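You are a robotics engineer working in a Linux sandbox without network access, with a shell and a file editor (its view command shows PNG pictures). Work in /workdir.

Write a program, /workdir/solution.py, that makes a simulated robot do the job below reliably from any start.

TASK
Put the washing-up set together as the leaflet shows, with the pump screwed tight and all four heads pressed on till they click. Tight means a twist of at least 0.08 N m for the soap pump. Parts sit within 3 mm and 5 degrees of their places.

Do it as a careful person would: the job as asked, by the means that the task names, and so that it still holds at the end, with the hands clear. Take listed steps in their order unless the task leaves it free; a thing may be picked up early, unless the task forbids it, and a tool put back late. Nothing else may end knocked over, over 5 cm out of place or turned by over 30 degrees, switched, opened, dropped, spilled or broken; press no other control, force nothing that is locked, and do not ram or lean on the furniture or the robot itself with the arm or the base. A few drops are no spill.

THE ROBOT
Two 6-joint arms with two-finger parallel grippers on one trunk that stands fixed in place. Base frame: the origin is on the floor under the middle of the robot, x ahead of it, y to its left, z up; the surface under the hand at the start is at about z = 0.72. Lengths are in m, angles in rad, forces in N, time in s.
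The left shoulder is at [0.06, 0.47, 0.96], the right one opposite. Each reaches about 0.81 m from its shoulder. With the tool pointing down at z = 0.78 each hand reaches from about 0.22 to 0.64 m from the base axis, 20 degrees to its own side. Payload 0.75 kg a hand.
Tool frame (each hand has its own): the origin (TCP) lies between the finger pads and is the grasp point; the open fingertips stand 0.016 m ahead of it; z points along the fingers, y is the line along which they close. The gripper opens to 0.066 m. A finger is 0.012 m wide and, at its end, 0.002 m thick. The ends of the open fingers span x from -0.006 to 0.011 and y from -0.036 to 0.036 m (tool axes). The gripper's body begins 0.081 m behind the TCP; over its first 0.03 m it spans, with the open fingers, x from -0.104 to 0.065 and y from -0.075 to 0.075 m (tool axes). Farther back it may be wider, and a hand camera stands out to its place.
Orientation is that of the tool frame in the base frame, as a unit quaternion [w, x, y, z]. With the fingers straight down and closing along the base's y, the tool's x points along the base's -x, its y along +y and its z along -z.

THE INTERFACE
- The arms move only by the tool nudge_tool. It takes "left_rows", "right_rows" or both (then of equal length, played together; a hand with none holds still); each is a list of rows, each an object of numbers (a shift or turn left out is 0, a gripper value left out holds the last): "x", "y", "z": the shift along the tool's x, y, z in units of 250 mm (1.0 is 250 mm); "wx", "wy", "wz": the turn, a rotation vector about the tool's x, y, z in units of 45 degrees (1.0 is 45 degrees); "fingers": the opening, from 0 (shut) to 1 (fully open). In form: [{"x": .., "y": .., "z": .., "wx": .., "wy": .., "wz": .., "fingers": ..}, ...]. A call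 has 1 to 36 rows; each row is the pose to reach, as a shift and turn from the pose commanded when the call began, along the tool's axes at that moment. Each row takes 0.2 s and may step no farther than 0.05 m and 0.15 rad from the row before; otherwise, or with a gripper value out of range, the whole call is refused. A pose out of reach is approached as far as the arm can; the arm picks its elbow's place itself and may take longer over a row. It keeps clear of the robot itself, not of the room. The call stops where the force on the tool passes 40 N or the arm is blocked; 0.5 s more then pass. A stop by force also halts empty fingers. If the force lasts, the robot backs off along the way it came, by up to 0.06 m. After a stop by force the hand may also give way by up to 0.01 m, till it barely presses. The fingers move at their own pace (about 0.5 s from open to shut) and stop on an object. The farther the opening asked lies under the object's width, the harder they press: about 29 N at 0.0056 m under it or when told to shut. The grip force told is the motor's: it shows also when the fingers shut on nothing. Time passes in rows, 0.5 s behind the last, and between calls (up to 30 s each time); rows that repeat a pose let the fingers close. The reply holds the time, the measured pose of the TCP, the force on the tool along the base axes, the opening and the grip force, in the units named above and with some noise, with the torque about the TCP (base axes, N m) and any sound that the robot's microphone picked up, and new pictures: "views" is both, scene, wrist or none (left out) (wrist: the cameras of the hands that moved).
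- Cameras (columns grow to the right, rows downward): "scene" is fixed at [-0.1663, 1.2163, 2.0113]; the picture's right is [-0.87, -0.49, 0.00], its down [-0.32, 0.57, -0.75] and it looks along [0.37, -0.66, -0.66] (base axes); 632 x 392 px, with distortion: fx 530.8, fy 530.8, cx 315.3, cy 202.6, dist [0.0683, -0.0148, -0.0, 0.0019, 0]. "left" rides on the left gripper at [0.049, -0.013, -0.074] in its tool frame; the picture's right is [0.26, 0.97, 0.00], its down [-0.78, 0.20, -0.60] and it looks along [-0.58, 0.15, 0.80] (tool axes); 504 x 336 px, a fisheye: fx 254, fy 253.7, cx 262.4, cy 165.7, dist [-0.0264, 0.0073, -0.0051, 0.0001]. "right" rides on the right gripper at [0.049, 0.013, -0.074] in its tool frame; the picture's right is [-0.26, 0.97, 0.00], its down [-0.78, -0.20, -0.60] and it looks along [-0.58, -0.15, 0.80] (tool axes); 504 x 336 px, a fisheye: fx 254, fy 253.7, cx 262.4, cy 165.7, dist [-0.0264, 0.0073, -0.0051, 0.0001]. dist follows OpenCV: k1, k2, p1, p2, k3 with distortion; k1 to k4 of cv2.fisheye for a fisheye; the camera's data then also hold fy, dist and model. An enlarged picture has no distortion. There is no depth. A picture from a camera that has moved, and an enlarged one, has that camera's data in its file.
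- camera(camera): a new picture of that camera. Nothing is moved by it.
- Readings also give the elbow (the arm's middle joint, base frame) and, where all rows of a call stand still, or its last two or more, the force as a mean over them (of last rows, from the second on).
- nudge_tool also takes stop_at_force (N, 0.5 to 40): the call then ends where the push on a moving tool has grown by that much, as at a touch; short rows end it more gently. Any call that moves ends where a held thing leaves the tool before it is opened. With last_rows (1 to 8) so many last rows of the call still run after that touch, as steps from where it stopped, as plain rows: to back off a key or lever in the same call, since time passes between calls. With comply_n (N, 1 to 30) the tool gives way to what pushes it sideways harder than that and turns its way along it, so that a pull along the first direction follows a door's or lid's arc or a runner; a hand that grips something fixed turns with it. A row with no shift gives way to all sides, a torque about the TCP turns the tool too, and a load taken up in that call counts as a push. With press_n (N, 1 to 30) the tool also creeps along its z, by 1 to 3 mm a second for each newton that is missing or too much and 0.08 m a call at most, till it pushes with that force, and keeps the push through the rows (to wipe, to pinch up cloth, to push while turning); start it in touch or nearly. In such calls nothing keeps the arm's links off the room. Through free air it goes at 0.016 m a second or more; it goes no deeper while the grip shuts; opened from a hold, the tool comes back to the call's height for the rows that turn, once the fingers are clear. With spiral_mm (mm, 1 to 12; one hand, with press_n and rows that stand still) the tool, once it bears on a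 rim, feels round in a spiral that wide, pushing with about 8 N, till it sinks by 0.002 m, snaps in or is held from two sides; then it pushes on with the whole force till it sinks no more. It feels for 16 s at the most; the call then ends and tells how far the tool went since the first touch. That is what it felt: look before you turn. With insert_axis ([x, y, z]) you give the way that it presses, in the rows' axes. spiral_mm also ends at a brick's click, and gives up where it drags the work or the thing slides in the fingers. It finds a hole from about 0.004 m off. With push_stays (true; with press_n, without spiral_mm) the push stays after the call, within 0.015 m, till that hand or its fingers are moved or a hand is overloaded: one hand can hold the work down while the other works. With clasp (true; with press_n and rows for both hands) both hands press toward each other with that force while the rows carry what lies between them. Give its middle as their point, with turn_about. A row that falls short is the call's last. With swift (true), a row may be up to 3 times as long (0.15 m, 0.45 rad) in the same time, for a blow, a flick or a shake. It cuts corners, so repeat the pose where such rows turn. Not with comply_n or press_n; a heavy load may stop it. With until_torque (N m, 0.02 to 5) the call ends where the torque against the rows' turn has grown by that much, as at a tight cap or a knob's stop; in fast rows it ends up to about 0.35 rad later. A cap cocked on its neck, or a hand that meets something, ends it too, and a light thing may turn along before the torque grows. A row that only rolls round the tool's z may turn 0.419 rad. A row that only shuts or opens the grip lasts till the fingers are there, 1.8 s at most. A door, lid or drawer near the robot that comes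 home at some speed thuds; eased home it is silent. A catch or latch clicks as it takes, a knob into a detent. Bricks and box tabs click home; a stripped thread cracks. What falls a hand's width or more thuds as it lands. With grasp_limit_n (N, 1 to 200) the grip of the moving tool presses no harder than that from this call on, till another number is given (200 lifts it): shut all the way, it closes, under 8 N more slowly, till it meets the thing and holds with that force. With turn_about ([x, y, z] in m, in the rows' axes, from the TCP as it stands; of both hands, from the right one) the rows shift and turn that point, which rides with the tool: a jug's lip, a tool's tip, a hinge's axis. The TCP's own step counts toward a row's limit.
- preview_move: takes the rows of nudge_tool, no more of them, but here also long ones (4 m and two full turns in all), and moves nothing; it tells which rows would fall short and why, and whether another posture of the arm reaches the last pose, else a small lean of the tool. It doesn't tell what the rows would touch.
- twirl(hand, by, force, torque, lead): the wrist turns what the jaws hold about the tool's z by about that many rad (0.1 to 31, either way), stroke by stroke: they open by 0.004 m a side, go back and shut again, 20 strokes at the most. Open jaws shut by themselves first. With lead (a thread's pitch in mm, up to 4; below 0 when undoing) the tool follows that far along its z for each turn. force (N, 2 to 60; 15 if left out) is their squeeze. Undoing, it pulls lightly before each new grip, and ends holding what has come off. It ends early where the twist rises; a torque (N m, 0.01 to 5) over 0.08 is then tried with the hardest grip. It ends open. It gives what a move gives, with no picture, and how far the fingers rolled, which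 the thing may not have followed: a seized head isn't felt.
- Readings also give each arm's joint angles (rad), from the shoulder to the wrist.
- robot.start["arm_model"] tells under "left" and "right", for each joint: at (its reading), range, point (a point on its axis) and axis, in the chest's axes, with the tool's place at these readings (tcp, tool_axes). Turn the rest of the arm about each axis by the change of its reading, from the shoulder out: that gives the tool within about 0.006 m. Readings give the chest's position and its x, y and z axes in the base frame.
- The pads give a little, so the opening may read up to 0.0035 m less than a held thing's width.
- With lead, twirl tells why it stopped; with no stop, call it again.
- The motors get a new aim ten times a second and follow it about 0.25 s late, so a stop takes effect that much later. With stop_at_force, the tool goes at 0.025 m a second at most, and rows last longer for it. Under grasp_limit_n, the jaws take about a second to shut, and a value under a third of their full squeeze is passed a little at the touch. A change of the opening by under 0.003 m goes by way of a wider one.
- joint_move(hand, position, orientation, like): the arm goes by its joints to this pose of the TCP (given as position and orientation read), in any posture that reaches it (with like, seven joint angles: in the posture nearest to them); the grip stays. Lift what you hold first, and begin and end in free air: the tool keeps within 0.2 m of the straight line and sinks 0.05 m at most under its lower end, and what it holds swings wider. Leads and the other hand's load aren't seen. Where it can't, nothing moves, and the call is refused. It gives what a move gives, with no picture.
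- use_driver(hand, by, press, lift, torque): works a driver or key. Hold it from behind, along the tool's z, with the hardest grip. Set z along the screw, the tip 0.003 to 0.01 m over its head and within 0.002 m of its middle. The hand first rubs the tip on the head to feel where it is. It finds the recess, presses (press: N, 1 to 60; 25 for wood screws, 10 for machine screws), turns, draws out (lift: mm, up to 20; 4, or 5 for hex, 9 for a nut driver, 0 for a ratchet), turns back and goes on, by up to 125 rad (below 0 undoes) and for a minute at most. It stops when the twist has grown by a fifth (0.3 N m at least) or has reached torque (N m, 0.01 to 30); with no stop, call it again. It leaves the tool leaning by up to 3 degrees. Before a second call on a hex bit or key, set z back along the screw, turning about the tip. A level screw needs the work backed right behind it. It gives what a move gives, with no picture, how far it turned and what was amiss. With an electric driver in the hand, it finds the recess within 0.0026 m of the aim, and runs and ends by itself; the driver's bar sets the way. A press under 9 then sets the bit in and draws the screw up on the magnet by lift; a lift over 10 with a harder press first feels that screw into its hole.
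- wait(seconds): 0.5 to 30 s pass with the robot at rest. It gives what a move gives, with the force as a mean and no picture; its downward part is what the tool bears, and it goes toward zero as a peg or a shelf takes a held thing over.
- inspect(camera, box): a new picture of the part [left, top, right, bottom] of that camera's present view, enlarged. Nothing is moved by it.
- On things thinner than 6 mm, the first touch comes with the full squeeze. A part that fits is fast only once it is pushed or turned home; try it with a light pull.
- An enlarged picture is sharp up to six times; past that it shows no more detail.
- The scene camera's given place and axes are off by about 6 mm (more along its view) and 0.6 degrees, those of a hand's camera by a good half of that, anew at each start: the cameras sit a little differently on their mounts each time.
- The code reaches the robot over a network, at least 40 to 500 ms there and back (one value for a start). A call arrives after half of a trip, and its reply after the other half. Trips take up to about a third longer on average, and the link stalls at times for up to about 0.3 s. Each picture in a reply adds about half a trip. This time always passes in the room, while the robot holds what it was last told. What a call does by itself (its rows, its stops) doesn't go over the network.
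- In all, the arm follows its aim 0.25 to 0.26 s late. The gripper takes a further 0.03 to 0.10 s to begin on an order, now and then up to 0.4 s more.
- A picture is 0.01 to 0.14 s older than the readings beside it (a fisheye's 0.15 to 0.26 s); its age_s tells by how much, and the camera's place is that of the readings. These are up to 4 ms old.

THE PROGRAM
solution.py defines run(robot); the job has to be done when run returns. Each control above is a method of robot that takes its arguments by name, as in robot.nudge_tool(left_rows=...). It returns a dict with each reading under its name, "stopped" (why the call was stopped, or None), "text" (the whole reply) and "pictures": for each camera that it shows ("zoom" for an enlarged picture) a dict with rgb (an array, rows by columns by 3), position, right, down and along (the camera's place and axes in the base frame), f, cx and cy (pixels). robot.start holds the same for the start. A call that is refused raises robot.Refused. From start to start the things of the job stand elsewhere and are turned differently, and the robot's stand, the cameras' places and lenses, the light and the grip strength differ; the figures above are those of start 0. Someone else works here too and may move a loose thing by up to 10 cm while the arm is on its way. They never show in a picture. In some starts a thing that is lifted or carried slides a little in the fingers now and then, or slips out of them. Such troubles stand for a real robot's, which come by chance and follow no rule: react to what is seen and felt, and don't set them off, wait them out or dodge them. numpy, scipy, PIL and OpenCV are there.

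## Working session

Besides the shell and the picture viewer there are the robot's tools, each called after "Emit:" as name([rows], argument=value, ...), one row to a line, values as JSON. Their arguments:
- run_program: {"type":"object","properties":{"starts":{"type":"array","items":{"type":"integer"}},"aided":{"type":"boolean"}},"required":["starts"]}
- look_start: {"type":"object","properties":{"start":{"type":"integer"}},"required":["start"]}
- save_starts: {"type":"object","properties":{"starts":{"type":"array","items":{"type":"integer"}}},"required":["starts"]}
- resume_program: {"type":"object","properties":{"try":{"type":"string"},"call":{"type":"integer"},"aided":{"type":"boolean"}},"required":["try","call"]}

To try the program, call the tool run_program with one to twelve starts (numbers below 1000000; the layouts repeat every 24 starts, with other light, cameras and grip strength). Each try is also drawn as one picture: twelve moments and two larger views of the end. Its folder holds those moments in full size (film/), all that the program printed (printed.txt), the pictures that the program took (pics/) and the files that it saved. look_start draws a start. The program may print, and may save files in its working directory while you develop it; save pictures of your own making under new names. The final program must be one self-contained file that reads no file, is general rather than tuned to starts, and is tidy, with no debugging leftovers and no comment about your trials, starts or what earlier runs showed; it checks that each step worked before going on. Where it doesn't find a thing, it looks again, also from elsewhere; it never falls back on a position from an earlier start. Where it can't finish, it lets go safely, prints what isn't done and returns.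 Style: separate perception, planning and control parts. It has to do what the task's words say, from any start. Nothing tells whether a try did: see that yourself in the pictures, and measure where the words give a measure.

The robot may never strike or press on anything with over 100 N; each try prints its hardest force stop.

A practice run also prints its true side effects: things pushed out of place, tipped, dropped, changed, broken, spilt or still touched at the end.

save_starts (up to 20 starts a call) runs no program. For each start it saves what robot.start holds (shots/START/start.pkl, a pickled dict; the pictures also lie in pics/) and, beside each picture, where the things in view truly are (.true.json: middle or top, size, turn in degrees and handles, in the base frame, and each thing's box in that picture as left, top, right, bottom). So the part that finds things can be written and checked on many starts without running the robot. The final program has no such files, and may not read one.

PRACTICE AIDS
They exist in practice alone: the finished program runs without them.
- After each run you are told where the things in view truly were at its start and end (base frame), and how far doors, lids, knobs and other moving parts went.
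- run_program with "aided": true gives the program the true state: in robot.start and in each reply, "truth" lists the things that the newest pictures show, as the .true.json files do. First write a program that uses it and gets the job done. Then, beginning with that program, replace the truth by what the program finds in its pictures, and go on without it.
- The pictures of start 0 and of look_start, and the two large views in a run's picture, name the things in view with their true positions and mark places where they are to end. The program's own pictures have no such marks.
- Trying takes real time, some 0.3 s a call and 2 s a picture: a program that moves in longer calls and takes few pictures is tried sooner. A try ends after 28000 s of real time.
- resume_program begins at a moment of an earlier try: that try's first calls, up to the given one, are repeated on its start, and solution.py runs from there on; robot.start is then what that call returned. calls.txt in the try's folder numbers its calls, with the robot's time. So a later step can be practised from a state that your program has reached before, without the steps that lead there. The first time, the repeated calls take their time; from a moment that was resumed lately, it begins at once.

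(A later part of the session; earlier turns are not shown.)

View /workdir/tmp/a.png

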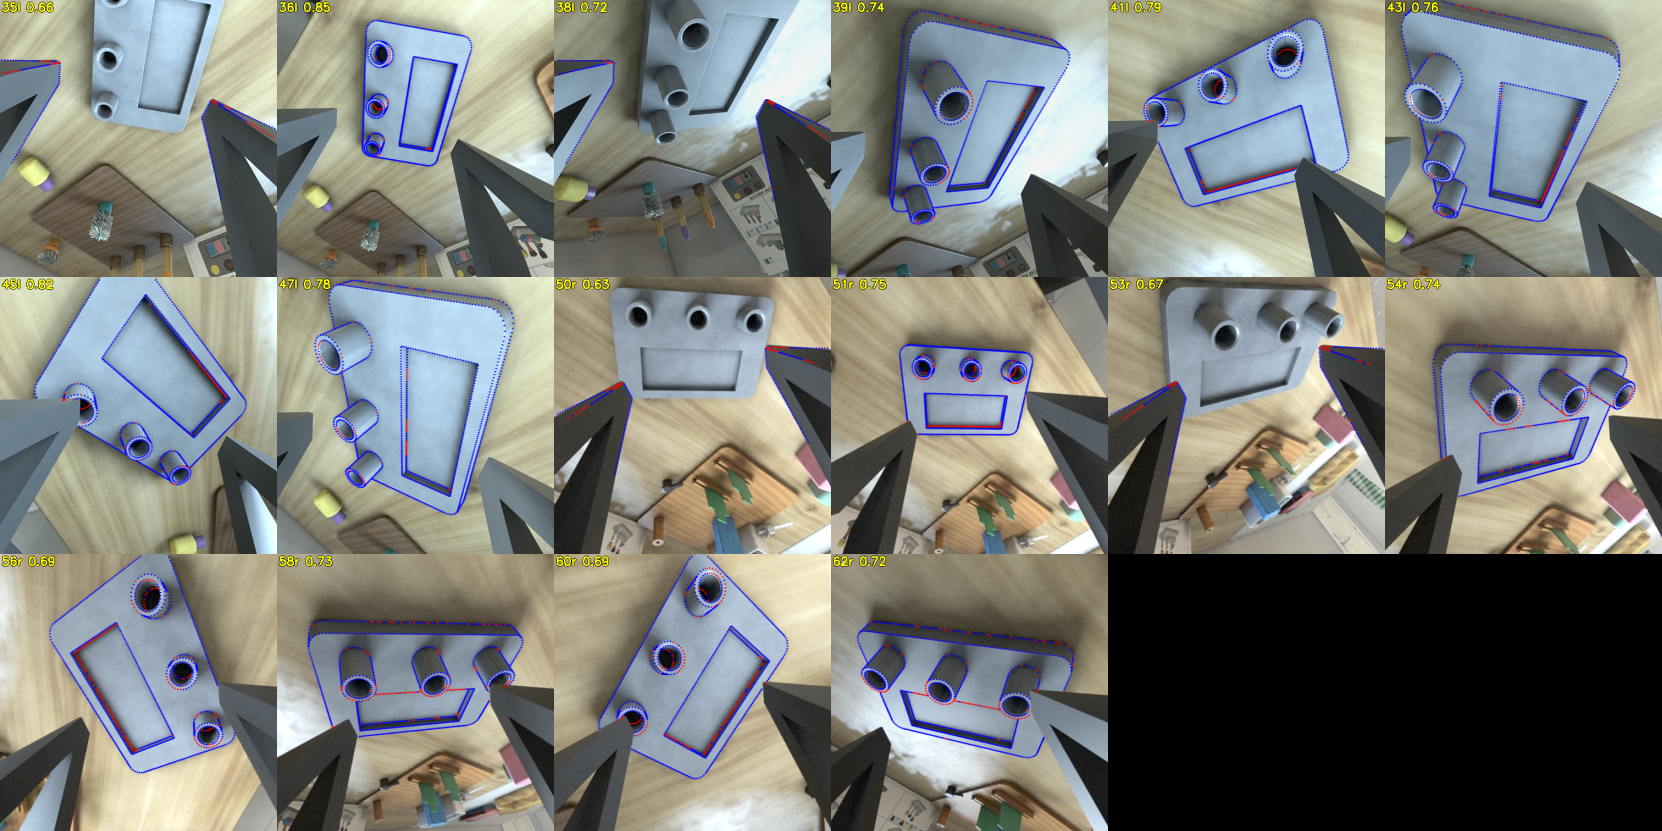

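Emit:
run_program(starts=[1,2,3,4,7,8,9,10,13,17,18,19], aided=true)

```text
start 1: the program ran to its end; ended at 81 s after 63 calls; force stops 0; side effects: none; picture: runs/013_start1/film.png
truly, at the start (base frame, m): stone sink stand middle [0.36, -0.04, 0.748], turned -4.0 degrees; white sponge holder middle [0.699, 0.277, 0.759], turned 176.0 degrees; green divider middle [0.443, 0.125, 0.768], turned -90.0 degrees; green divider middle [0.502, 0.125, 0.768], turned -90.0 degrees; green soap dispenser middle [0.545, 0.24, 0.779], turned -23.0 degrees; pink sponge block middle [0.529, -0.007, 0.762], turned -120.0 degrees; blue scouring block middle [0.559, 0.382, 0.734], turned -103.0 degrees; teal tipped brush handle middle [0.645, -0.485, 0.784], turned -90.0 degrees; orange tipped brush handle middle [0.645, -0.325, 0.784], turned -90.0 degrees; purple tipped brush handle middle [0.645, -0.405, 0.784], turned -90.0 degrees; soap pump middle [0.665, 0.136, 0.743], turned -176.0 degrees; pump head middle [0.576, 0.154, 0.739], turned -113.0 degrees; teal bottle brush head middle [0.743, -0.418, 0.755], turned -105.0 degrees; orange pot brush head middle [0.491, -0.17, 0.745], turned -38.0 degrees; purple sponge head middle [0.639, -0.095, 0.753], turned 39.0 degrees; beech drying board middle [0.55, 0.195, 0.749], turned -90.0 degrees
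truly, at the end (base frame, m): stone sink stand middle [0.36, -0.04, 0.748], turned -4.0 degrees; white sponge holder middle [0.699, 0.277, 0.759], turned 176.0 degrees; green divider middle [0.443, 0.125, 0.768], turned -90.0 degrees; green divider middle [0.502, 0.125, 0.768], turned -90.0 degrees; green soap dispenser middle [0.545, 0.24, 0.779], turned -23.0 degrees; pink sponge block middle [0.529, -0.007, 0.762], turned -120.0 degrees; blue scouring block middle [0.559, 0.382, 0.734], turned -103.0 degrees; teal tipped brush handle middle [0.645, -0.485, 0.784], turned -90.0 degrees; orange tipped brush handle middle [0.645, -0.325, 0.784], turned -90.0 degrees; purple tipped brush handle middle [0.645, -0.405, 0.784], turned -90.0 degrees; soap pump middle [0.665, 0.136, 0.743], turned -176.0 degrees; pump head middle [0.576, 0.154, 0.739], turned -113.0 degrees; teal bottle brush head middle [0.743, -0.418, 0.755], turned -105.0 degrees; orange pot brush head middle [0.491, -0.17, 0.745], turned -38.0 degrees; purple sponge head middle [0.639, -0.095, 0.753], turned 39.0 degrees; walnut drying board middle [0.55, -0.405, 0.737], turned -90.0 degrees
calls 63 real 97 in calls 89 cpu 7

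start 2: the program ran to its end; ended at 77 s after 63 calls; force stops 0; side effects: none; picture: runs/013_start2/film.png
truly, at the start (base frame, m): stone sink stand middle [0.539, -0.121, 0.748], turned 70.0 degrees; white sponge holder middle [0.565, 0.104, 0.76], turned 102.0 degrees; green divider middle [0.443, 0.125, 0.768], turned -90.0 degrees; green divider middle [0.502, 0.125, 0.768], turned -90.0 degrees; green soap dispenser middle [0.377, 0.22, 0.775], turned -141.0 degrees; pink sponge block middle [0.481, 0.25, 0.771], turned -147.0 degrees; blue scouring block middle [0.386, 0.357, 0.762], turned 125.0 degrees; teal tipped brush handle middle [0.645, -0.485, 0.784], turned -90.0 degrees; orange tipped brush handle middle [0.645, -0.325, 0.784], turned -90.0 degrees; purple tipped brush handle middle [0.645, -0.405, 0.784], turned -90.0 degrees; soap pump middle [0.701, 0.306, 0.735], turned 162.0 degrees; pump head middle [0.549, 0.346, 0.729], turned -162.0 degrees; teal bottle brush head middle [0.451, -0.326, 0.764], turned -17.0 degrees; orange pot brush head middle [0.639, -0.635, 0.745], turned -109.0 degrees; purple sponge head middle [0.421, -0.438, 0.762], turned -180.0 degrees; walnut drying board middle [0.55, -0.405, 0.737], turned -90.0 degrees
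truly, at the end (base frame, m): stone sink stand middle [0.539, -0.121, 0.748], turned 70.0 degrees; white sponge holder middle [0.565, 0.104, 0.76], turned 102.0 degrees; green divider middle [0.443, 0.125, 0.768], turned -90.0 degrees; green divider middle [0.502, 0.125, 0.768], turned -90.0 degrees; green soap dispenser middle [0.377, 0.22, 0.775], turned -141.0 degrees; pink sponge block middle [0.481, 0.25, 0.771], turned -147.0 degrees; blue scouring block middle [0.386, 0.357, 0.762], turned 125.0 degrees; teal tipped brush handle middle [0.645, -0.485, 0.784], turned -90.0 degrees; orange tipped brush handle middle [0.645, -0.325, 0.784], turned -90.0 degrees; purple tipped brush handle middle [0.645, -0.405, 0.784], turned -90.0 degrees; soap pump middle [0.701, 0.306, 0.735], turned 162.0 degrees; pump head middle [0.549, 0.346, 0.729], turned -162.0 degrees; teal bottle brush head middle [0.451, -0.326, 0.764], turned -17.0 degrees; orange pot brush head middle [0.639, -0.635, 0.745], turned -109.0 degrees; purple sponge head middle [0.421, -0.438, 0.762], turned -180.0 degrees; walnut drying board middle [0.55, -0.405, 0.737], turned -90.0 degrees
calls 63 real 87 in calls 78 cpu 6

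start 3: the program ran to its end; ended at 97 s after 63 calls; force stops 0; side effects: none; picture: runs/013_start3/film.png
truly, at the start (base frame, m): stone sink stand middle [0.547, -0.008, 0.748], turned -54.0 degrees; white sponge holder middle [0.714, 0.305, 0.758], turned -45.0 degrees; green divider middle [0.443, 0.225, 0.768], turned -90.0 degrees; green divider middle [0.502, 0.225, 0.768], turned -90.0 degrees; green soap dispenser middle [0.293, 0.174, 0.77], turned -110.0 degrees; pink sponge block middle [0.326, 0.266, 0.743], turned 84.0 degrees; blue scouring block middle [0.343, 0.419, 0.734], turned 15.0 degrees; teal tipped brush handle middle [0.645, -0.385, 0.784], turned -90.0 degrees; orange tipped brush handle middle [0.645, -0.225, 0.784], turned -90.0 degrees; purple tipped brush handle middle [0.645, -0.305, 0.784], turned -90.0 degrees; soap pump middle [0.414, 0.333, 0.743], turned 120.0 degrees; pump head middle [0.548, 0.462, 0.73], turned 70.0 degrees; teal bottle brush head middle [0.381, -0.135, 0.755], turned 5.0 degrees; orange pot brush head middle [0.466, -0.299, 0.754], turned 111.0 degrees; purple sponge head middle [0.395, -0.249, 0.753], turned 129.0 degrees; beech drying board middle [0.55, 0.295, 0.749], turned -90.0 degrees
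truly, at the end (base frame, m): stone sink stand middle [0.547, -0.008, 0.748], turned -54.0 degrees; white sponge holder middle [0.714, 0.305, 0.758], turned -45.0 degrees; green divider middle [0.443, 0.225, 0.768], turned -90.0 degrees; green divider middle [0.502, 0.225, 0.768], turned -90.0 degrees; green soap dispenser middle [0.293, 0.174, 0.77], turned -110.0 degrees; pink sponge block middle [0.326, 0.266, 0.743], turned 84.0 degrees; blue scouring block middle [0.343, 0.419, 0.734], turned 15.0 degrees; teal tipped brush handle middle [0.645, -0.385, 0.784], turned -90.0 degrees; orange tipped brush handle middle [0.645, -0.225, 0.784], turned -90.0 degrees; purple tipped brush handle middle [0.645, -0.305, 0.784], turned -90.0 degrees; soap pump middle [0.414, 0.333, 0.743], turned 120.0 degrees; pump head middle [0.548, 0.462, 0.73], turned 70.0 degrees; teal bottle brush head middle [0.381, -0.135, 0.755], turned 5.0 degrees; orange pot brush head middle [0.466, -0.299, 0.754], turned 111.0 degrees; purple sponge head middle [0.395, -0.249, 0.753], turned 129.0 degrees; walnut drying board middle [0.55, -0.305, 0.737], turned -90.0 degrees
calls 63 real 100 in calls 93 cpu 7

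start 4: the program ran to its end; ended at 80 s after 63 calls; force stops 0; side effects: none; picture: runs/013_start4/film.png
truly, at the start (base frame, m): stone sink stand middle [0.548, -0.111, 0.748], turned 90.0 degrees; white sponge holder middle [0.684, 0.244, 0.76], turned -113.0 degrees; green divider middle [0.442, 0.125, 0.768], turned -90.0 degrees; green divider middle [0.502, 0.125, 0.768], turned -90.0 degrees; green soap dispenser middle [0.585, 0.085, 0.779], turned 68.0 degrees; pink sponge block middle [0.426, -0.067, 0.762], turned 79.0 degrees; blue scouring block middle [0.312, 0.294, 0.762], turned -41.0 degrees; teal tipped brush handle middle [0.645, -0.485, 0.784], turned -90.0 degrees; orange tipped brush handle middle [0.645, -0.325, 0.784], turned -90.0 degrees; purple tipped brush handle middle [0.645, -0.405, 0.784], turned -90.0 degrees; soap pump middle [0.482, 0.209, 0.744], turned -57.0 degrees; pump head middle [0.653, -0.095, 0.73], turned -168.0 degrees; teal bottle brush head middle [0.772, -0.344, 0.738], turned 102.0 degrees; orange pot brush head middle [0.497, -0.344, 0.754], turned 139.0 degrees; purple sponge head middle [0.347, -0.056, 0.753], turned -20.0 degrees; walnut drying board middle [0.55, -0.405, 0.737], turned -90.0 degrees
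truly, at the end (base frame, m): stone sink stand middle [0.548, -0.111, 0.748], turned 90.0 degrees; white sponge holder middle [0.684, 0.244, 0.76], turned -113.0 degrees; green divider middle [0.442, 0.125, 0.768], turned -90.0 degrees; green divider middle [0.502, 0.125, 0.768], turned -90.0 degrees; green soap dispenser middle [0.585, 0.085, 0.779], turned 68.0 degrees; pink sponge block middle [0.426, -0.067, 0.762], turned 79.0 degrees; blue scouring block middle [0.312, 0.294, 0.762], turned -41.0 degrees; teal tipped brush handle middle [0.645, -0.485, 0.784], turned -90.0 degrees; orange tipped brush handle middle [0.645, -0.325, 0.784], turned -90.0 degrees; purple tipped brush handle middle [0.645, -0.405, 0.784], turned -90.0 degrees; soap pump middle [0.482, 0.209, 0.744], turned -57.0 degrees; pump head middle [0.653, -0.095, 0.73], turned -168.0 degrees; teal bottle brush head middle [0.772, -0.344, 0.738], turned 102.0 degrees; orange pot brush head middle [0.497, -0.344, 0.754], turned 139.0 degrees; purple sponge head middle [0.347, -0.056, 0.753], turned -20.0 degrees; walnut drying board middle [0.55, -0.405, 0.737], turned -90.0 degrees
calls 63 real 93 in calls 86 cpu 6

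start 7: the program ran to its end; ended at 90 s after 63 calls; force stops 0; side effects: none; picture: runs/013_start7/film.png
truly, at the start (base frame, m): stone sink stand middle [0.419, -0.053, 0.748], turned -25.0 degrees; white sponge holder middle [0.666, 0.346, 0.76], turned -179.0 degrees; green divider middle [0.443, 0.175, 0.768], turned -90.0 degrees; green divider middle [0.502, 0.175, 0.768], turned -90.0 degrees; green soap dispenser middle [0.328, 0.106, 0.77], turned 160.0 degrees; pink sponge block middle [0.354, 0.27, 0.762], turned 71.0 degrees; blue scouring block middle [0.551, 0.176, 0.771], turned -94.0 degrees; teal tipped brush handle middle [0.645, -0.435, 0.784], turned -90.0 degrees; orange tipped brush handle middle [0.645, -0.275, 0.784], turned -90.0 degrees; purple tipped brush handle middle [0.645, -0.355, 0.784], turned -90.0 degrees; soap pump middle [0.736, 0.28, 0.735], turned 135.0 degrees; pump head middle [0.431, 0.398, 0.729], turned 159.0 degrees; teal bottle brush head middle [0.73, -0.325, 0.755], turned -102.0 degrees; orange pot brush head middle [0.528, -0.338, 0.754], turned -73.0 degrees; purple sponge head middle [0.656, -0.588, 0.753], turned -81.0 degrees; beech drying board middle [0.55, 0.245, 0.749], turned -90.0 degrees
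truly, at the end (base frame, m): stone sink stand middle [0.419, -0.053, 0.748], turned -25.0 degrees; white sponge holder middle [0.666, 0.346, 0.76], turned -179.0 degrees; green divider middle [0.443, 0.175, 0.768], turned -90.0 degrees; green divider middle [0.502, 0.175, 0.768], turned -90.0 degrees; green soap dispenser middle [0.328, 0.106, 0.77], turned 160.0 degrees; pink sponge block middle [0.354, 0.27, 0.762], turned 71.0 degrees; blue scouring block middle [0.551, 0.176, 0.771], turned -94.0 degrees; teal tipped brush handle middle [0.645, -0.435, 0.784], turned -90.0 degrees; orange tipped brush handle middle [0.645, -0.275, 0.784], turned -90.0 degrees; purple tipped brush handle middle [0.645, -0.355, 0.784], turned -90.0 degrees; soap pump middle [0.736, 0.28, 0.735], turned 135.0 degrees; pump head middle [0.431, 0.398, 0.729], turned 159.0 degrees; teal bottle brush head middle [0.73, -0.325, 0.755], turned -102.0 degrees; orange pot brush head middle [0.528, -0.338, 0.754], turned -73.0 degrees; purple sponge head middle [0.656, -0.588, 0.753], turned -81.0 degrees; walnut drying board middle [0.55, -0.355, 0.737], turned -90.0 degrees
calls 63 real 96 in calls 88 cpu 6

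start 8: the program ran to its end; ended at 67 s after 63 calls; force stops 0; side effects: none; picture: runs/013_start8/film.png
truly, at the start (base frame, m): stone sink stand middle [0.402, -0.087, 0.748], turned -96.0 degrees; white sponge holder middle [0.642, 0.129, 0.76], turned -36.0 degrees; green divider middle [0.493, 0.175, 0.768], turned -90.0 degrees; green divider middle [0.552, 0.175, 0.768], turned -90.0 degrees; green soap dispenser middle [0.706, 0.355, 0.779], turned -59.0 degrees; pink sponge block middle [0.646, 0.461, 0.762], turned 78.0 degrees; blue scouring block middle [0.403, 0.291, 0.734], turned -125.0 degrees; teal tipped brush handle middle [0.695, -0.435, 0.784], turned -90.0 degrees; orange tipped brush handle middle [0.695, -0.275, 0.784], turned -90.0 degrees; purple tipped brush handle middle [0.695, -0.355, 0.784], turned -90.0 degrees; soap pump middle [0.568, 0.017, 0.735], turned -23.0 degrees; pump head middle [0.467, 0.063, 0.73], turned -30.0 degrees; teal bottle brush head middle [0.533, -0.282, 0.764], turned -108.0 degrees; orange pot brush head middle [0.57, -0.531, 0.745], turned -17.0 degrees; purple sponge head middle [0.797, -0.402, 0.753], turned -132.0 degrees; beech drying board middle [0.6, 0.245, 0.749], turned -90.0 degrees
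truly, at the end (base frame, m): stone sink stand middle [0.402, -0.087, 0.748], turned -96.0 degrees; white sponge holder middle [0.642, 0.129, 0.76], turned -36.0 degrees; green divider middle [0.493, 0.175, 0.768], turned -90.0 degrees; green divider middle [0.552, 0.175, 0.768], turned -90.0 degrees; green soap dispenser middle [0.706, 0.355, 0.779], turned -59.0 degrees; pink sponge block middle [0.646, 0.461, 0.762], turned 78.0 degrees; blue scouring block middle [0.403, 0.291, 0.734], turned -125.0 degrees; teal tipped brush handle middle [0.695, -0.435, 0.784], turned -90.0 degrees; orange tipped brush handle middle [0.695, -0.275, 0.784], turned -90.0 degrees; purple tipped brush handle middle [0.695, -0.355, 0.784], turned -90.0 degrees; soap pump middle [0.568, 0.017, 0.735], turned -23.0 degrees; pump head middle [0.467, 0.063, 0.73], turned -30.0 degrees; teal bottle brush head middle [0.533, -0.282, 0.764], turned -108.0 degrees; orange pot brush head middle [0.57, -0.531, 0.745], turned -17.0 degrees; purple sponge head middle [0.797, -0.402, 0.753], turned -132.0 degrees; walnut drying board middle [0.6, -0.355, 0.737], turned -90.0 degrees
calls 63 real 89 in calls 81 cpu 7

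start 9: the program ran to its end; ended at 87 s after 63 calls; force stops 0; side effects: none; picture: runs/013_start9/film.png
truly, at the start (base frame, m): stone sink stand middle [0.474, -0.071, 0.748], turned 6.0 degrees; white sponge holder middle [0.757, 0.248, 0.758], turned -18.0 degrees; green divider middle [0.492, 0.175, 0.768], turned -90.0 degrees; green divider middle [0.552, 0.175, 0.768], turned -90.0 degrees; green soap dispenser middle [0.354, 0.128, 0.77], turned -145.0 degrees; pink sponge block middle [0.587, 0.306, 0.771], turned 28.0 degrees; blue scouring block middle [0.4, 0.299, 0.734], turned -52.0 degrees; teal tipped brush handle middle [0.695, -0.435, 0.784], turned -90.0 degrees; orange tipped brush handle middle [0.695, -0.275, 0.784], turned -90.0 degrees; purple tipped brush handle middle [0.695, -0.355, 0.784], turned -90.0 degrees; soap pump middle [0.672, 0.364, 0.744], turned -32.0 degrees; pump head middle [0.428, 0.06, 0.73], turned 91.0 degrees; teal bottle brush head middle [0.602, -0.341, 0.764], turned 30.0 degrees; orange pot brush head middle [0.44, -0.275, 0.745], turned 8.0 degrees; purple sponge head middle [0.654, -0.522, 0.753], turned -144.0 degrees; walnut drying board middle [0.6, -0.355, 0.737], turned -90.0 degrees
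truly, at the end (base frame, m): stone sink stand middle [0.474, -0.071, 0.748], turned 6.0 degrees; white sponge holder middle [0.757, 0.248, 0.758], turned -18.0 degrees; green divider middle [0.492, 0.175, 0.768], turned -90.0 degrees; green divider middle [0.552, 0.175, 0.768], turned -90.0 degrees; green soap dispenser middle [0.354, 0.128, 0.77], turned -145.0 degrees; pink sponge block middle [0.587, 0.306, 0.771], turned 28.0 degrees; blue scouring block middle [0.4, 0.299, 0.734], turned -52.0 degrees; teal tipped brush handle middle [0.695, -0.435, 0.784], turned -90.0 degrees; orange tipped brush handle middle [0.695, -0.275, 0.784], turned -90.0 degrees; purple tipped brush handle middle [0.695, -0.355, 0.784], turned -90.0 degrees; soap pump middle [0.672, 0.364, 0.744], turned -32.0 degrees; pump head middle [0.428, 0.06, 0.73], turned 91.0 degrees; teal bottle brush head middle [0.602, -0.341, 0.764], turned 30.0 degrees; orange pot brush head middle [0.44, -0.275, 0.745], turned 8.0 degrees; purple sponge head middle [0.654, -0.522, 0.753], turned -144.0 degrees; walnut drying board middle [0.6, -0.355, 0.737], turned -90.0 degrees
calls 63 real 97 in calls 89 cpu 7

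start 10: the program ran to its end; ended at 98 s after 63 calls; force stops 0; side effects: none; picture: runs/013_start10/film.png
truly, at the start (base frame, m): stone sink stand middle [0.531, -0.003, 0.748], turned -3.0 degrees; white sponge holder middle [0.56, 0.465, 0.757], turned -88.0 degrees; green divider middle [0.442, 0.225, 0.768], turned -90.0 degrees; green divider middle [0.502, 0.225, 0.768], turned -90.0 degrees; green soap dispenser middle [0.49, 0.09, 0.759], turned -93.0 degrees; pink sponge block middle [0.366, 0.257, 0.734], turned -114.0 degrees; blue scouring block middle [0.295, 0.169, 0.762], turned -101.0 degrees; teal tipped brush handle middle [0.645, -0.385, 0.784], turned -90.0 degrees; orange tipped brush handle middle [0.645, -0.225, 0.784], turned -90.0 degrees; purple tipped brush handle middle [0.645, -0.305, 0.784], turned -90.0 degrees; soap pump middle [0.637, 0.447, 0.735], turned -156.0 degrees; pump head middle [0.579, 0.23, 0.739], turned 63.0 degrees; teal bottle brush head middle [0.38, -0.232, 0.755], turned 30.0 degrees; orange pot brush head middle [0.621, -0.48, 0.745], turned -140.0 degrees; purple sponge head middle [0.524, -0.472, 0.753], turned -114.0 degrees; walnut drying board middle [0.55, -0.305, 0.737], turned -90.0 degrees
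truly, at the end (base frame, m): stone sink stand middle [0.531, -0.003, 0.748], turned -3.0 degrees; white sponge holder middle [0.56, 0.465, 0.757], turned -88.0 degrees; green divider middle [0.442, 0.225, 0.768], turned -90.0 degrees; green divider middle [0.502, 0.225, 0.768], turned -90.0 degrees; green soap dispenser middle [0.49, 0.09, 0.759], turned -93.0 degrees; pink sponge block middle [0.366, 0.257, 0.734], turned -114.0 degrees; blue scouring block middle [0.295, 0.169, 0.762], turned -101.0 degrees; teal tipped brush handle middle [0.645, -0.385, 0.784], turned -90.0 degrees; orange tipped brush handle middle [0.645, -0.225, 0.784], turned -90.0 degrees; purple tipped brush handle middle [0.645, -0.305, 0.784], turned -90.0 degrees; soap pump middle [0.637, 0.447, 0.735], turned -156.0 degrees; pump head middle [0.579, 0.23, 0.739], turned 63.0 degrees; teal bottle brush head middle [0.38, -0.232, 0.755], turned 30.0 degrees; orange pot brush head middle [0.621, -0.48, 0.745], turned -140.0 degrees; purple sponge head middle [0.524, -0.472, 0.753], turned -114.0 degrees; walnut drying board middle [0.55, -0.305, 0.737], turned -90.0 degrees
calls 63 real 91 in calls 84 cpu 7

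start 13: the program ran to its end; ended at 76 s after 63 calls; force stops 0; side effects: none; picture: runs/013_start13/film.png
truly, at the start (base frame, m): stone sink stand middle [0.547, 0.01, 0.748], turned 93.0 degrees; white sponge holder middle [0.704, 0.371, 0.757], turned -91.0 degrees; green divider middle [0.442, 0.225, 0.768], turned -90.0 degrees; green divider middle [0.502, 0.225, 0.768], turned -90.0 degrees; green soap dispenser middle [0.495, 0.391, 0.779], turned 118.0 degrees; pink sponge block middle [0.619, 0.361, 0.771], turned -43.0 degrees; blue scouring block middle [0.416, 0.098, 0.762], turned -110.0 degrees; teal tipped brush handle middle [0.645, -0.385, 0.784], turned -90.0 degrees; orange tipped brush handle middle [0.645, -0.225, 0.784], turned -90.0 degrees; purple tipped brush handle middle [0.645, -0.305, 0.784], turned -90.0 degrees; soap pump middle [0.347, 0.123, 0.735], turned -84.0 degrees; pump head middle [0.608, 0.234, 0.739], turned 51.0 degrees; teal bottle brush head middle [0.32, -0.362, 0.738], turned 94.0 degrees; orange pot brush head middle [0.506, -0.34, 0.754], turned -27.0 degrees; purple sponge head middle [0.383, -0.132, 0.753], turned -172.0 degrees; walnut drying board middle [0.55, -0.305, 0.737], turned -90.0 degrees
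truly, at the end (base frame, m): stone sink stand middle [0.547, 0.01, 0.748], turned 93.0 degrees; white sponge holder middle [0.704, 0.371, 0.757], turned -91.0 degrees; green divider middle [0.442, 0.225, 0.768], turned -90.0 degrees; green divider middle [0.502, 0.225, 0.768], turned -90.0 degrees; green soap dispenser middle [0.495, 0.391, 0.779], turned 118.0 degrees; pink sponge block middle [0.619, 0.361, 0.771], turned -43.0 degrees; blue scouring block middle [0.416, 0.098, 0.762], turned -110.0 degrees; teal tipped brush handle middle [0.645, -0.385, 0.784], turned -90.0 degrees; purple tipped brush handle middle [0.645, -0.305, 0.784], turned -90.0 degrees; soap pump middle [0.347, 0.123, 0.735], turned -84.0 degrees; pump head middle [0.608, 0.234, 0.739], turned 51.0 degrees; teal bottle brush head middle [0.32, -0.362, 0.738], turned 94.0 degrees; orange pot brush head middle [0.506, -0.34, 0.754], turned -27.0 degrees; purple sponge head middle [0.383, -0.132, 0.753], turned -172.0 degrees; walnut drying board middle [0.55, -0.305, 0.737], turned -90.0 degrees; beech drying board middle [0.55, 0.295, 0.749], turned -90.0 degrees
calls 63 real 85 in calls 77 cpu 6

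start 17: the program ran to its end; ended at 72 s after 63 calls; force stops 0; side effects: none; picture: runs/013_start17/film.png
truly, at the start (base frame, m): stone sink stand middle [0.52, -0.062, 0.748], turned -26.0 degrees; white sponge holder middle [0.357, 0.167, 0.751], turned 110.0 degrees; green divider middle [0.443, 0.175, 0.768], turned -90.0 degrees; green divider middle [0.502, 0.175, 0.768], turned -90.0 degrees; green soap dispenser middle [0.376, 0.322, 0.77], turned -161.0 degrees; pink sponge block middle [0.75, 0.31, 0.734], turned 179.0 degrees; blue scouring block middle [0.363, 0.405, 0.762], turned -94.0 degrees; teal tipped brush handle middle [0.645, -0.435, 0.784], turned -90.0 degrees; orange tipped brush handle middle [0.645, -0.275, 0.784], turned -90.0 degrees; purple tipped brush handle middle [0.645, -0.355, 0.784], turned -90.0 degrees; soap pump middle [0.635, 0.379, 0.743], turned -47.0 degrees; pump head middle [0.492, 0.095, 0.729], turned 26.0 degrees; teal bottle brush head middle [0.597, -0.528, 0.755], turned 139.0 degrees; orange pot brush head middle [0.448, -0.598, 0.745], turned 164.0 degrees; purple sponge head middle [0.464, -0.162, 0.739], turned -13.0 degrees; walnut drying board middle [0.55, -0.355, 0.737], turned -90.0 degrees
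truly, at the end (base frame, m): stone sink stand middle [0.52, -0.062, 0.748], turned -26.0 degrees; white sponge holder middle [0.357, 0.167, 0.751], turned 110.0 degrees; green divider middle [0.443, 0.175, 0.768], turned -90.0 degrees; green divider middle [0.502, 0.175, 0.768], turned -90.0 degrees; green soap dispenser middle [0.376, 0.322, 0.77], turned -161.0 degrees; pink sponge block middle [0.75, 0.31, 0.734], turned 179.0 degrees; blue scouring block middle [0.363, 0.405, 0.762], turned -94.0 degrees; teal tipped brush handle middle [0.645, -0.435, 0.784], turned -90.0 degrees; orange tipped brush handle middle [0.645, -0.275, 0.784], turned -90.0 degrees; purple tipped brush handle middle [0.645, -0.355, 0.784], turned -90.0 degrees; soap pump middle [0.635, 0.379, 0.743], turned -47.0 degrees; pump head middle [0.492, 0.095, 0.729], turned 26.0 degrees; teal bottle brush head middle [0.597, -0.528, 0.755], turned 139.0 degrees; orange pot brush head middle [0.448, -0.598, 0.745], turned 164.0 degrees; purple sponge head middle [0.464, -0.162, 0.739], turned -13.0 degrees; walnut drying board middle [0.55, -0.355, 0.737], turned -90.0 degrees
calls 63 real 91 in calls 83 cpu 7

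start 18: the program ran to its end; ended at 90 s after 63 calls; force stops 0; side effects: none; picture: runs/013_start18/film.png
truly, at the start (base frame, m): stone sink stand middle [0.45, 0.012, 0.748], turned -89.0 degrees; white sponge holder middle [0.653, 0.397, 0.76], turned -73.0 degrees; green divider middle [0.443, 0.225, 0.768], turned -90.0 degrees; green divider middle [0.502, 0.225, 0.768], turned -90.0 degrees; green soap dispenser middle [0.542, 0.498, 0.77], turned -61.0 degrees; pink sponge block middle [0.759, 0.313, 0.762], turned -135.0 degrees; blue scouring block middle [0.519, 0.289, 0.771], turned 59.0 degrees; teal tipped brush handle middle [0.645, -0.385, 0.784], turned -90.0 degrees; orange tipped brush handle middle [0.645, -0.225, 0.784], turned -90.0 degrees; purple tipped brush handle middle [0.645, -0.305, 0.784], turned -90.0 degrees; soap pump middle [0.502, 0.344, 0.743], turned -73.0 degrees; pump head middle [0.372, 0.41, 0.73], turned -104.0 degrees; teal bottle brush head middle [0.504, -0.125, 0.737], turned -1.0 degrees; orange pot brush head middle [0.388, -0.158, 0.745], turned -172.0 degrees; purple sponge head middle [0.63, -0.497, 0.739], turned -175.0 degrees; beech drying board middle [0.55, 0.295, 0.749], turned -90.0 degrees
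truly, at the end (base frame, m): stone sink stand middle [0.45, 0.012, 0.748], turned -89.0 degrees; white sponge holder middle [0.653, 0.397, 0.76], turned -73.0 degrees; green divider middle [0.443, 0.225, 0.768], turned -90.0 degrees; green divider middle [0.502, 0.225, 0.768], turned -90.0 degrees; green soap dispenser middle [0.542, 0.498, 0.77], turned -61.0 degrees; pink sponge block middle [0.759, 0.313, 0.762], turned -135.0 degrees; blue scouring block middle [0.519, 0.289, 0.771], turned 59.0 degrees; teal tipped brush handle middle [0.645, -0.385, 0.784], turned -90.0 degrees; orange tipped brush handle middle [0.645, -0.225, 0.784], turned -90.0 degrees; purple tipped brush handle middle [0.645, -0.305, 0.784], turned -90.0 degrees; soap pump middle [0.502, 0.344, 0.743], turned -73.0 degrees; pump head middle [0.372, 0.41, 0.73], turned -104.0 degrees; teal bottle brush head middle [0.504, -0.125, 0.737], turned -1.0 degrees; orange pot brush head middle [0.388, -0.158, 0.745], turned -172.0 degrees; purple sponge head middle [0.63, -0.497, 0.739], turned -175.0 degrees; walnut drying board middle [0.55, -0.305, 0.737], turned -90.0 degrees
calls 63 real 89 in calls 81 cpu 7

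start 19: the program ran to its end; ended at 66 s after 63 calls; force stops 0; side effects: none; picture: runs/013_start19/film.png
truly, at the start (base frame, m): stone sink stand middle [0.432, -0.04, 0.748], turned 24.0 degrees; white sponge holder middle [0.655, 0.4, 0.76], turned 106.0 degrees; green divider middle [0.443, 0.225, 0.768], turned -90.0 degrees; green divider middle [0.502, 0.225, 0.768], turned -90.0 degrees; green soap dispenser middle [0.554, 0.086, 0.744], turned -86.0 degrees; pink sponge block middle [0.296, 0.161, 0.762], turned 171.0 degrees; blue scouring block middle [0.36, 0.312, 0.762], turned -36.0 degrees; teal tipped brush handle middle [0.645, -0.385, 0.784], turned -90.0 degrees; orange tipped brush handle middle [0.645, -0.225, 0.784], turned -90.0 degrees; purple tipped brush handle middle [0.645, -0.305, 0.784], turned -90.0 degrees; soap pump middle [0.653, -0.095, 0.735], turned -10.0 degrees; pump head middle [0.495, 0.288, 0.739], turned 10.0 degrees; teal bottle brush head middle [0.45, -0.185, 0.764], turned 90.0 degrees; orange pot brush head middle [0.587, -0.342, 0.754], turned -104.0 degrees; purple sponge head middle [0.595, -0.422, 0.762], turned -26.0 degrees; beech drying board middle [0.55, 0.295, 0.749], turned -90.0 degrees
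truly, at the end (base frame, m): stone sink stand middle [0.432, -0.04, 0.748], turned 24.0 degrees; white sponge holder middle [0.655, 0.4, 0.76], turned 106.0 degrees; green divider middle [0.443, 0.225, 0.768], turned -90.0 degrees; green divider middle [0.502, 0.225, 0.768], turned -90.0 degrees; green soap dispenser middle [0.554, 0.086, 0.744], turned -86.0 degrees; pink sponge block middle [0.296, 0.161, 0.762], turned 171.0 degrees; blue scouring block middle [0.36, 0.312, 0.762], turned -36.0 degrees; teal tipped brush handle middle [0.645, -0.385, 0.784], turned -90.0 degrees; orange tipped brush handle middle [0.645, -0.225, 0.784], turned -90.0 degrees; purple tipped brush handle middle [0.645, -0.305, 0.784], turned -90.0 degrees; soap pump middle [0.653, -0.095, 0.735], turned -10.0 degrees; pump head middle [0.495, 0.288, 0.739], turned 10.0 degrees; teal bottle brush head middle [0.45, -0.185, 0.764], turned 90.0 degrees; orange pot brush head middle [0.587, -0.342, 0.754], turned -104.0 degrees; purple sponge head middle [0.595, -0.422, 0.762], turned -26.0 degrees; walnut drying board middle [0.55, -0.305, 0.737], turned -90.0 degrees
calls 63 real 91 in calls 83 cpu 7
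```

```bash
cd /workdir; grep -lE "TEXT|Trace" runs/013*/notes.txt; for d in runs/013*; do echo $d $(grep see $d/notes.txt | sed 's/.* q \([0-9.]*\) sur \([0-9]*\).*/\1\/\2/'); done
```

```text
runs/013_start1 0.67/16 0.85/0 0.75/7 0.82/21 0.78/10 0.79/16 0.78/9 0.71/8 0.67/16 0.8/1 0.72/6 0.79/20 0.76/14 0.78/5 0.75/20 0.81/4
runs/013_start10 0.66/13 0.84/0 0.74/6 0.84/14 0.8/9 0.78/19 0.77/15 0.72/4 0.61/9 0.82/7 0.71/5 0.82/19 0.84/16 0.83/2 0.86/6 0.86/3
runs/013_start13 0.54/11 0.79/4 0.62/5 0.84/15 0.77/13 0.8/8 0.78/3 0.79/2 0.64/11 0.85/4 0.72/5 0.8/24 0.76/17 0.82/4 0.75/16 0.84/9
runs/013_start17 0.67/21 0.85/1 0.69/5 0.8/15 0.81/4 0.83/4 0.79/16 0.82/2 0.53/6 0.75/6 0.6/5 0.83/7 0.78/2 0.82/4 0.76/8 0.86/4
runs/013_start18 0.63/12 0.79/1 0.62/4 0.76/11 0.77/10 0.78/4 0.78/3 0.8/3 0.59/9 0.86/5 0.65/4 0.81/12 0.85/10 0.82/4 0.79/8 0.81/0
runs/013_start19 0.61/8 0.77/1 0.63/4 0.79/10 0.81/4 0.77/7 0.75/1 0.75/2 0.6/7 0.82/3 0.64/4 0.78/8 0.82/8 0.82/5 0.78/3 0.79/5
runs/013_start2 0.64/9 0.78/1 0.7/5 0.75/3 0.77/28 0.76/1 0.76/9 0.78/6 0.56/7 0.82/4 0.6/5 0.84/7 0.82/6 0.79/5 0.82/7 0.77/2
runs/013_start3 0.64/13 0.86/3 0.68/4 0.83/8 0.81/26 0.79/6 0.81/4 0.81/4 0.57/9 0.82/1 0.62/4 0.79/7 0.79/12 0.8/1 0.78/5 0.83/2
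runs/013_start4 0.65/14 0.82/1 0.72/7 0.76/3 0.72/28 0.77/2 0.74/13 0.76/5 0.54/7 0.72/2 0.67/6 0.79/16 0.73/16 0.76/9 0.74/7 0.77/4
runs/013_start7 0.64/16 0.82/0 0.71/6 0.79/18 0.8/12 0.78/7 0.8/3 0.78/2 0.61/10 0.82/1 0.62/3 0.84/11 0.81/11 0.86/4 0.8/8 0.84/3
runs/013_start8 0.66/12 0.84/1 0.68/6 0.84/11 0.75/18 0.78/9 0.8/5 0.81/2 0.56/10 0.82/5 0.61/5 0.79/10 0.74/4 0.81/2 0.75/8 0.79/5
runs/013_start9 0.62/9 0.82/1 0.68/5 0.8/15 0.78/10 0.76/5 0.76/11 0.68/4 0.64/17 0.83/3 0.68/5 0.75/14 0.79/11 0.83/1 0.85/3 0.82/8
```

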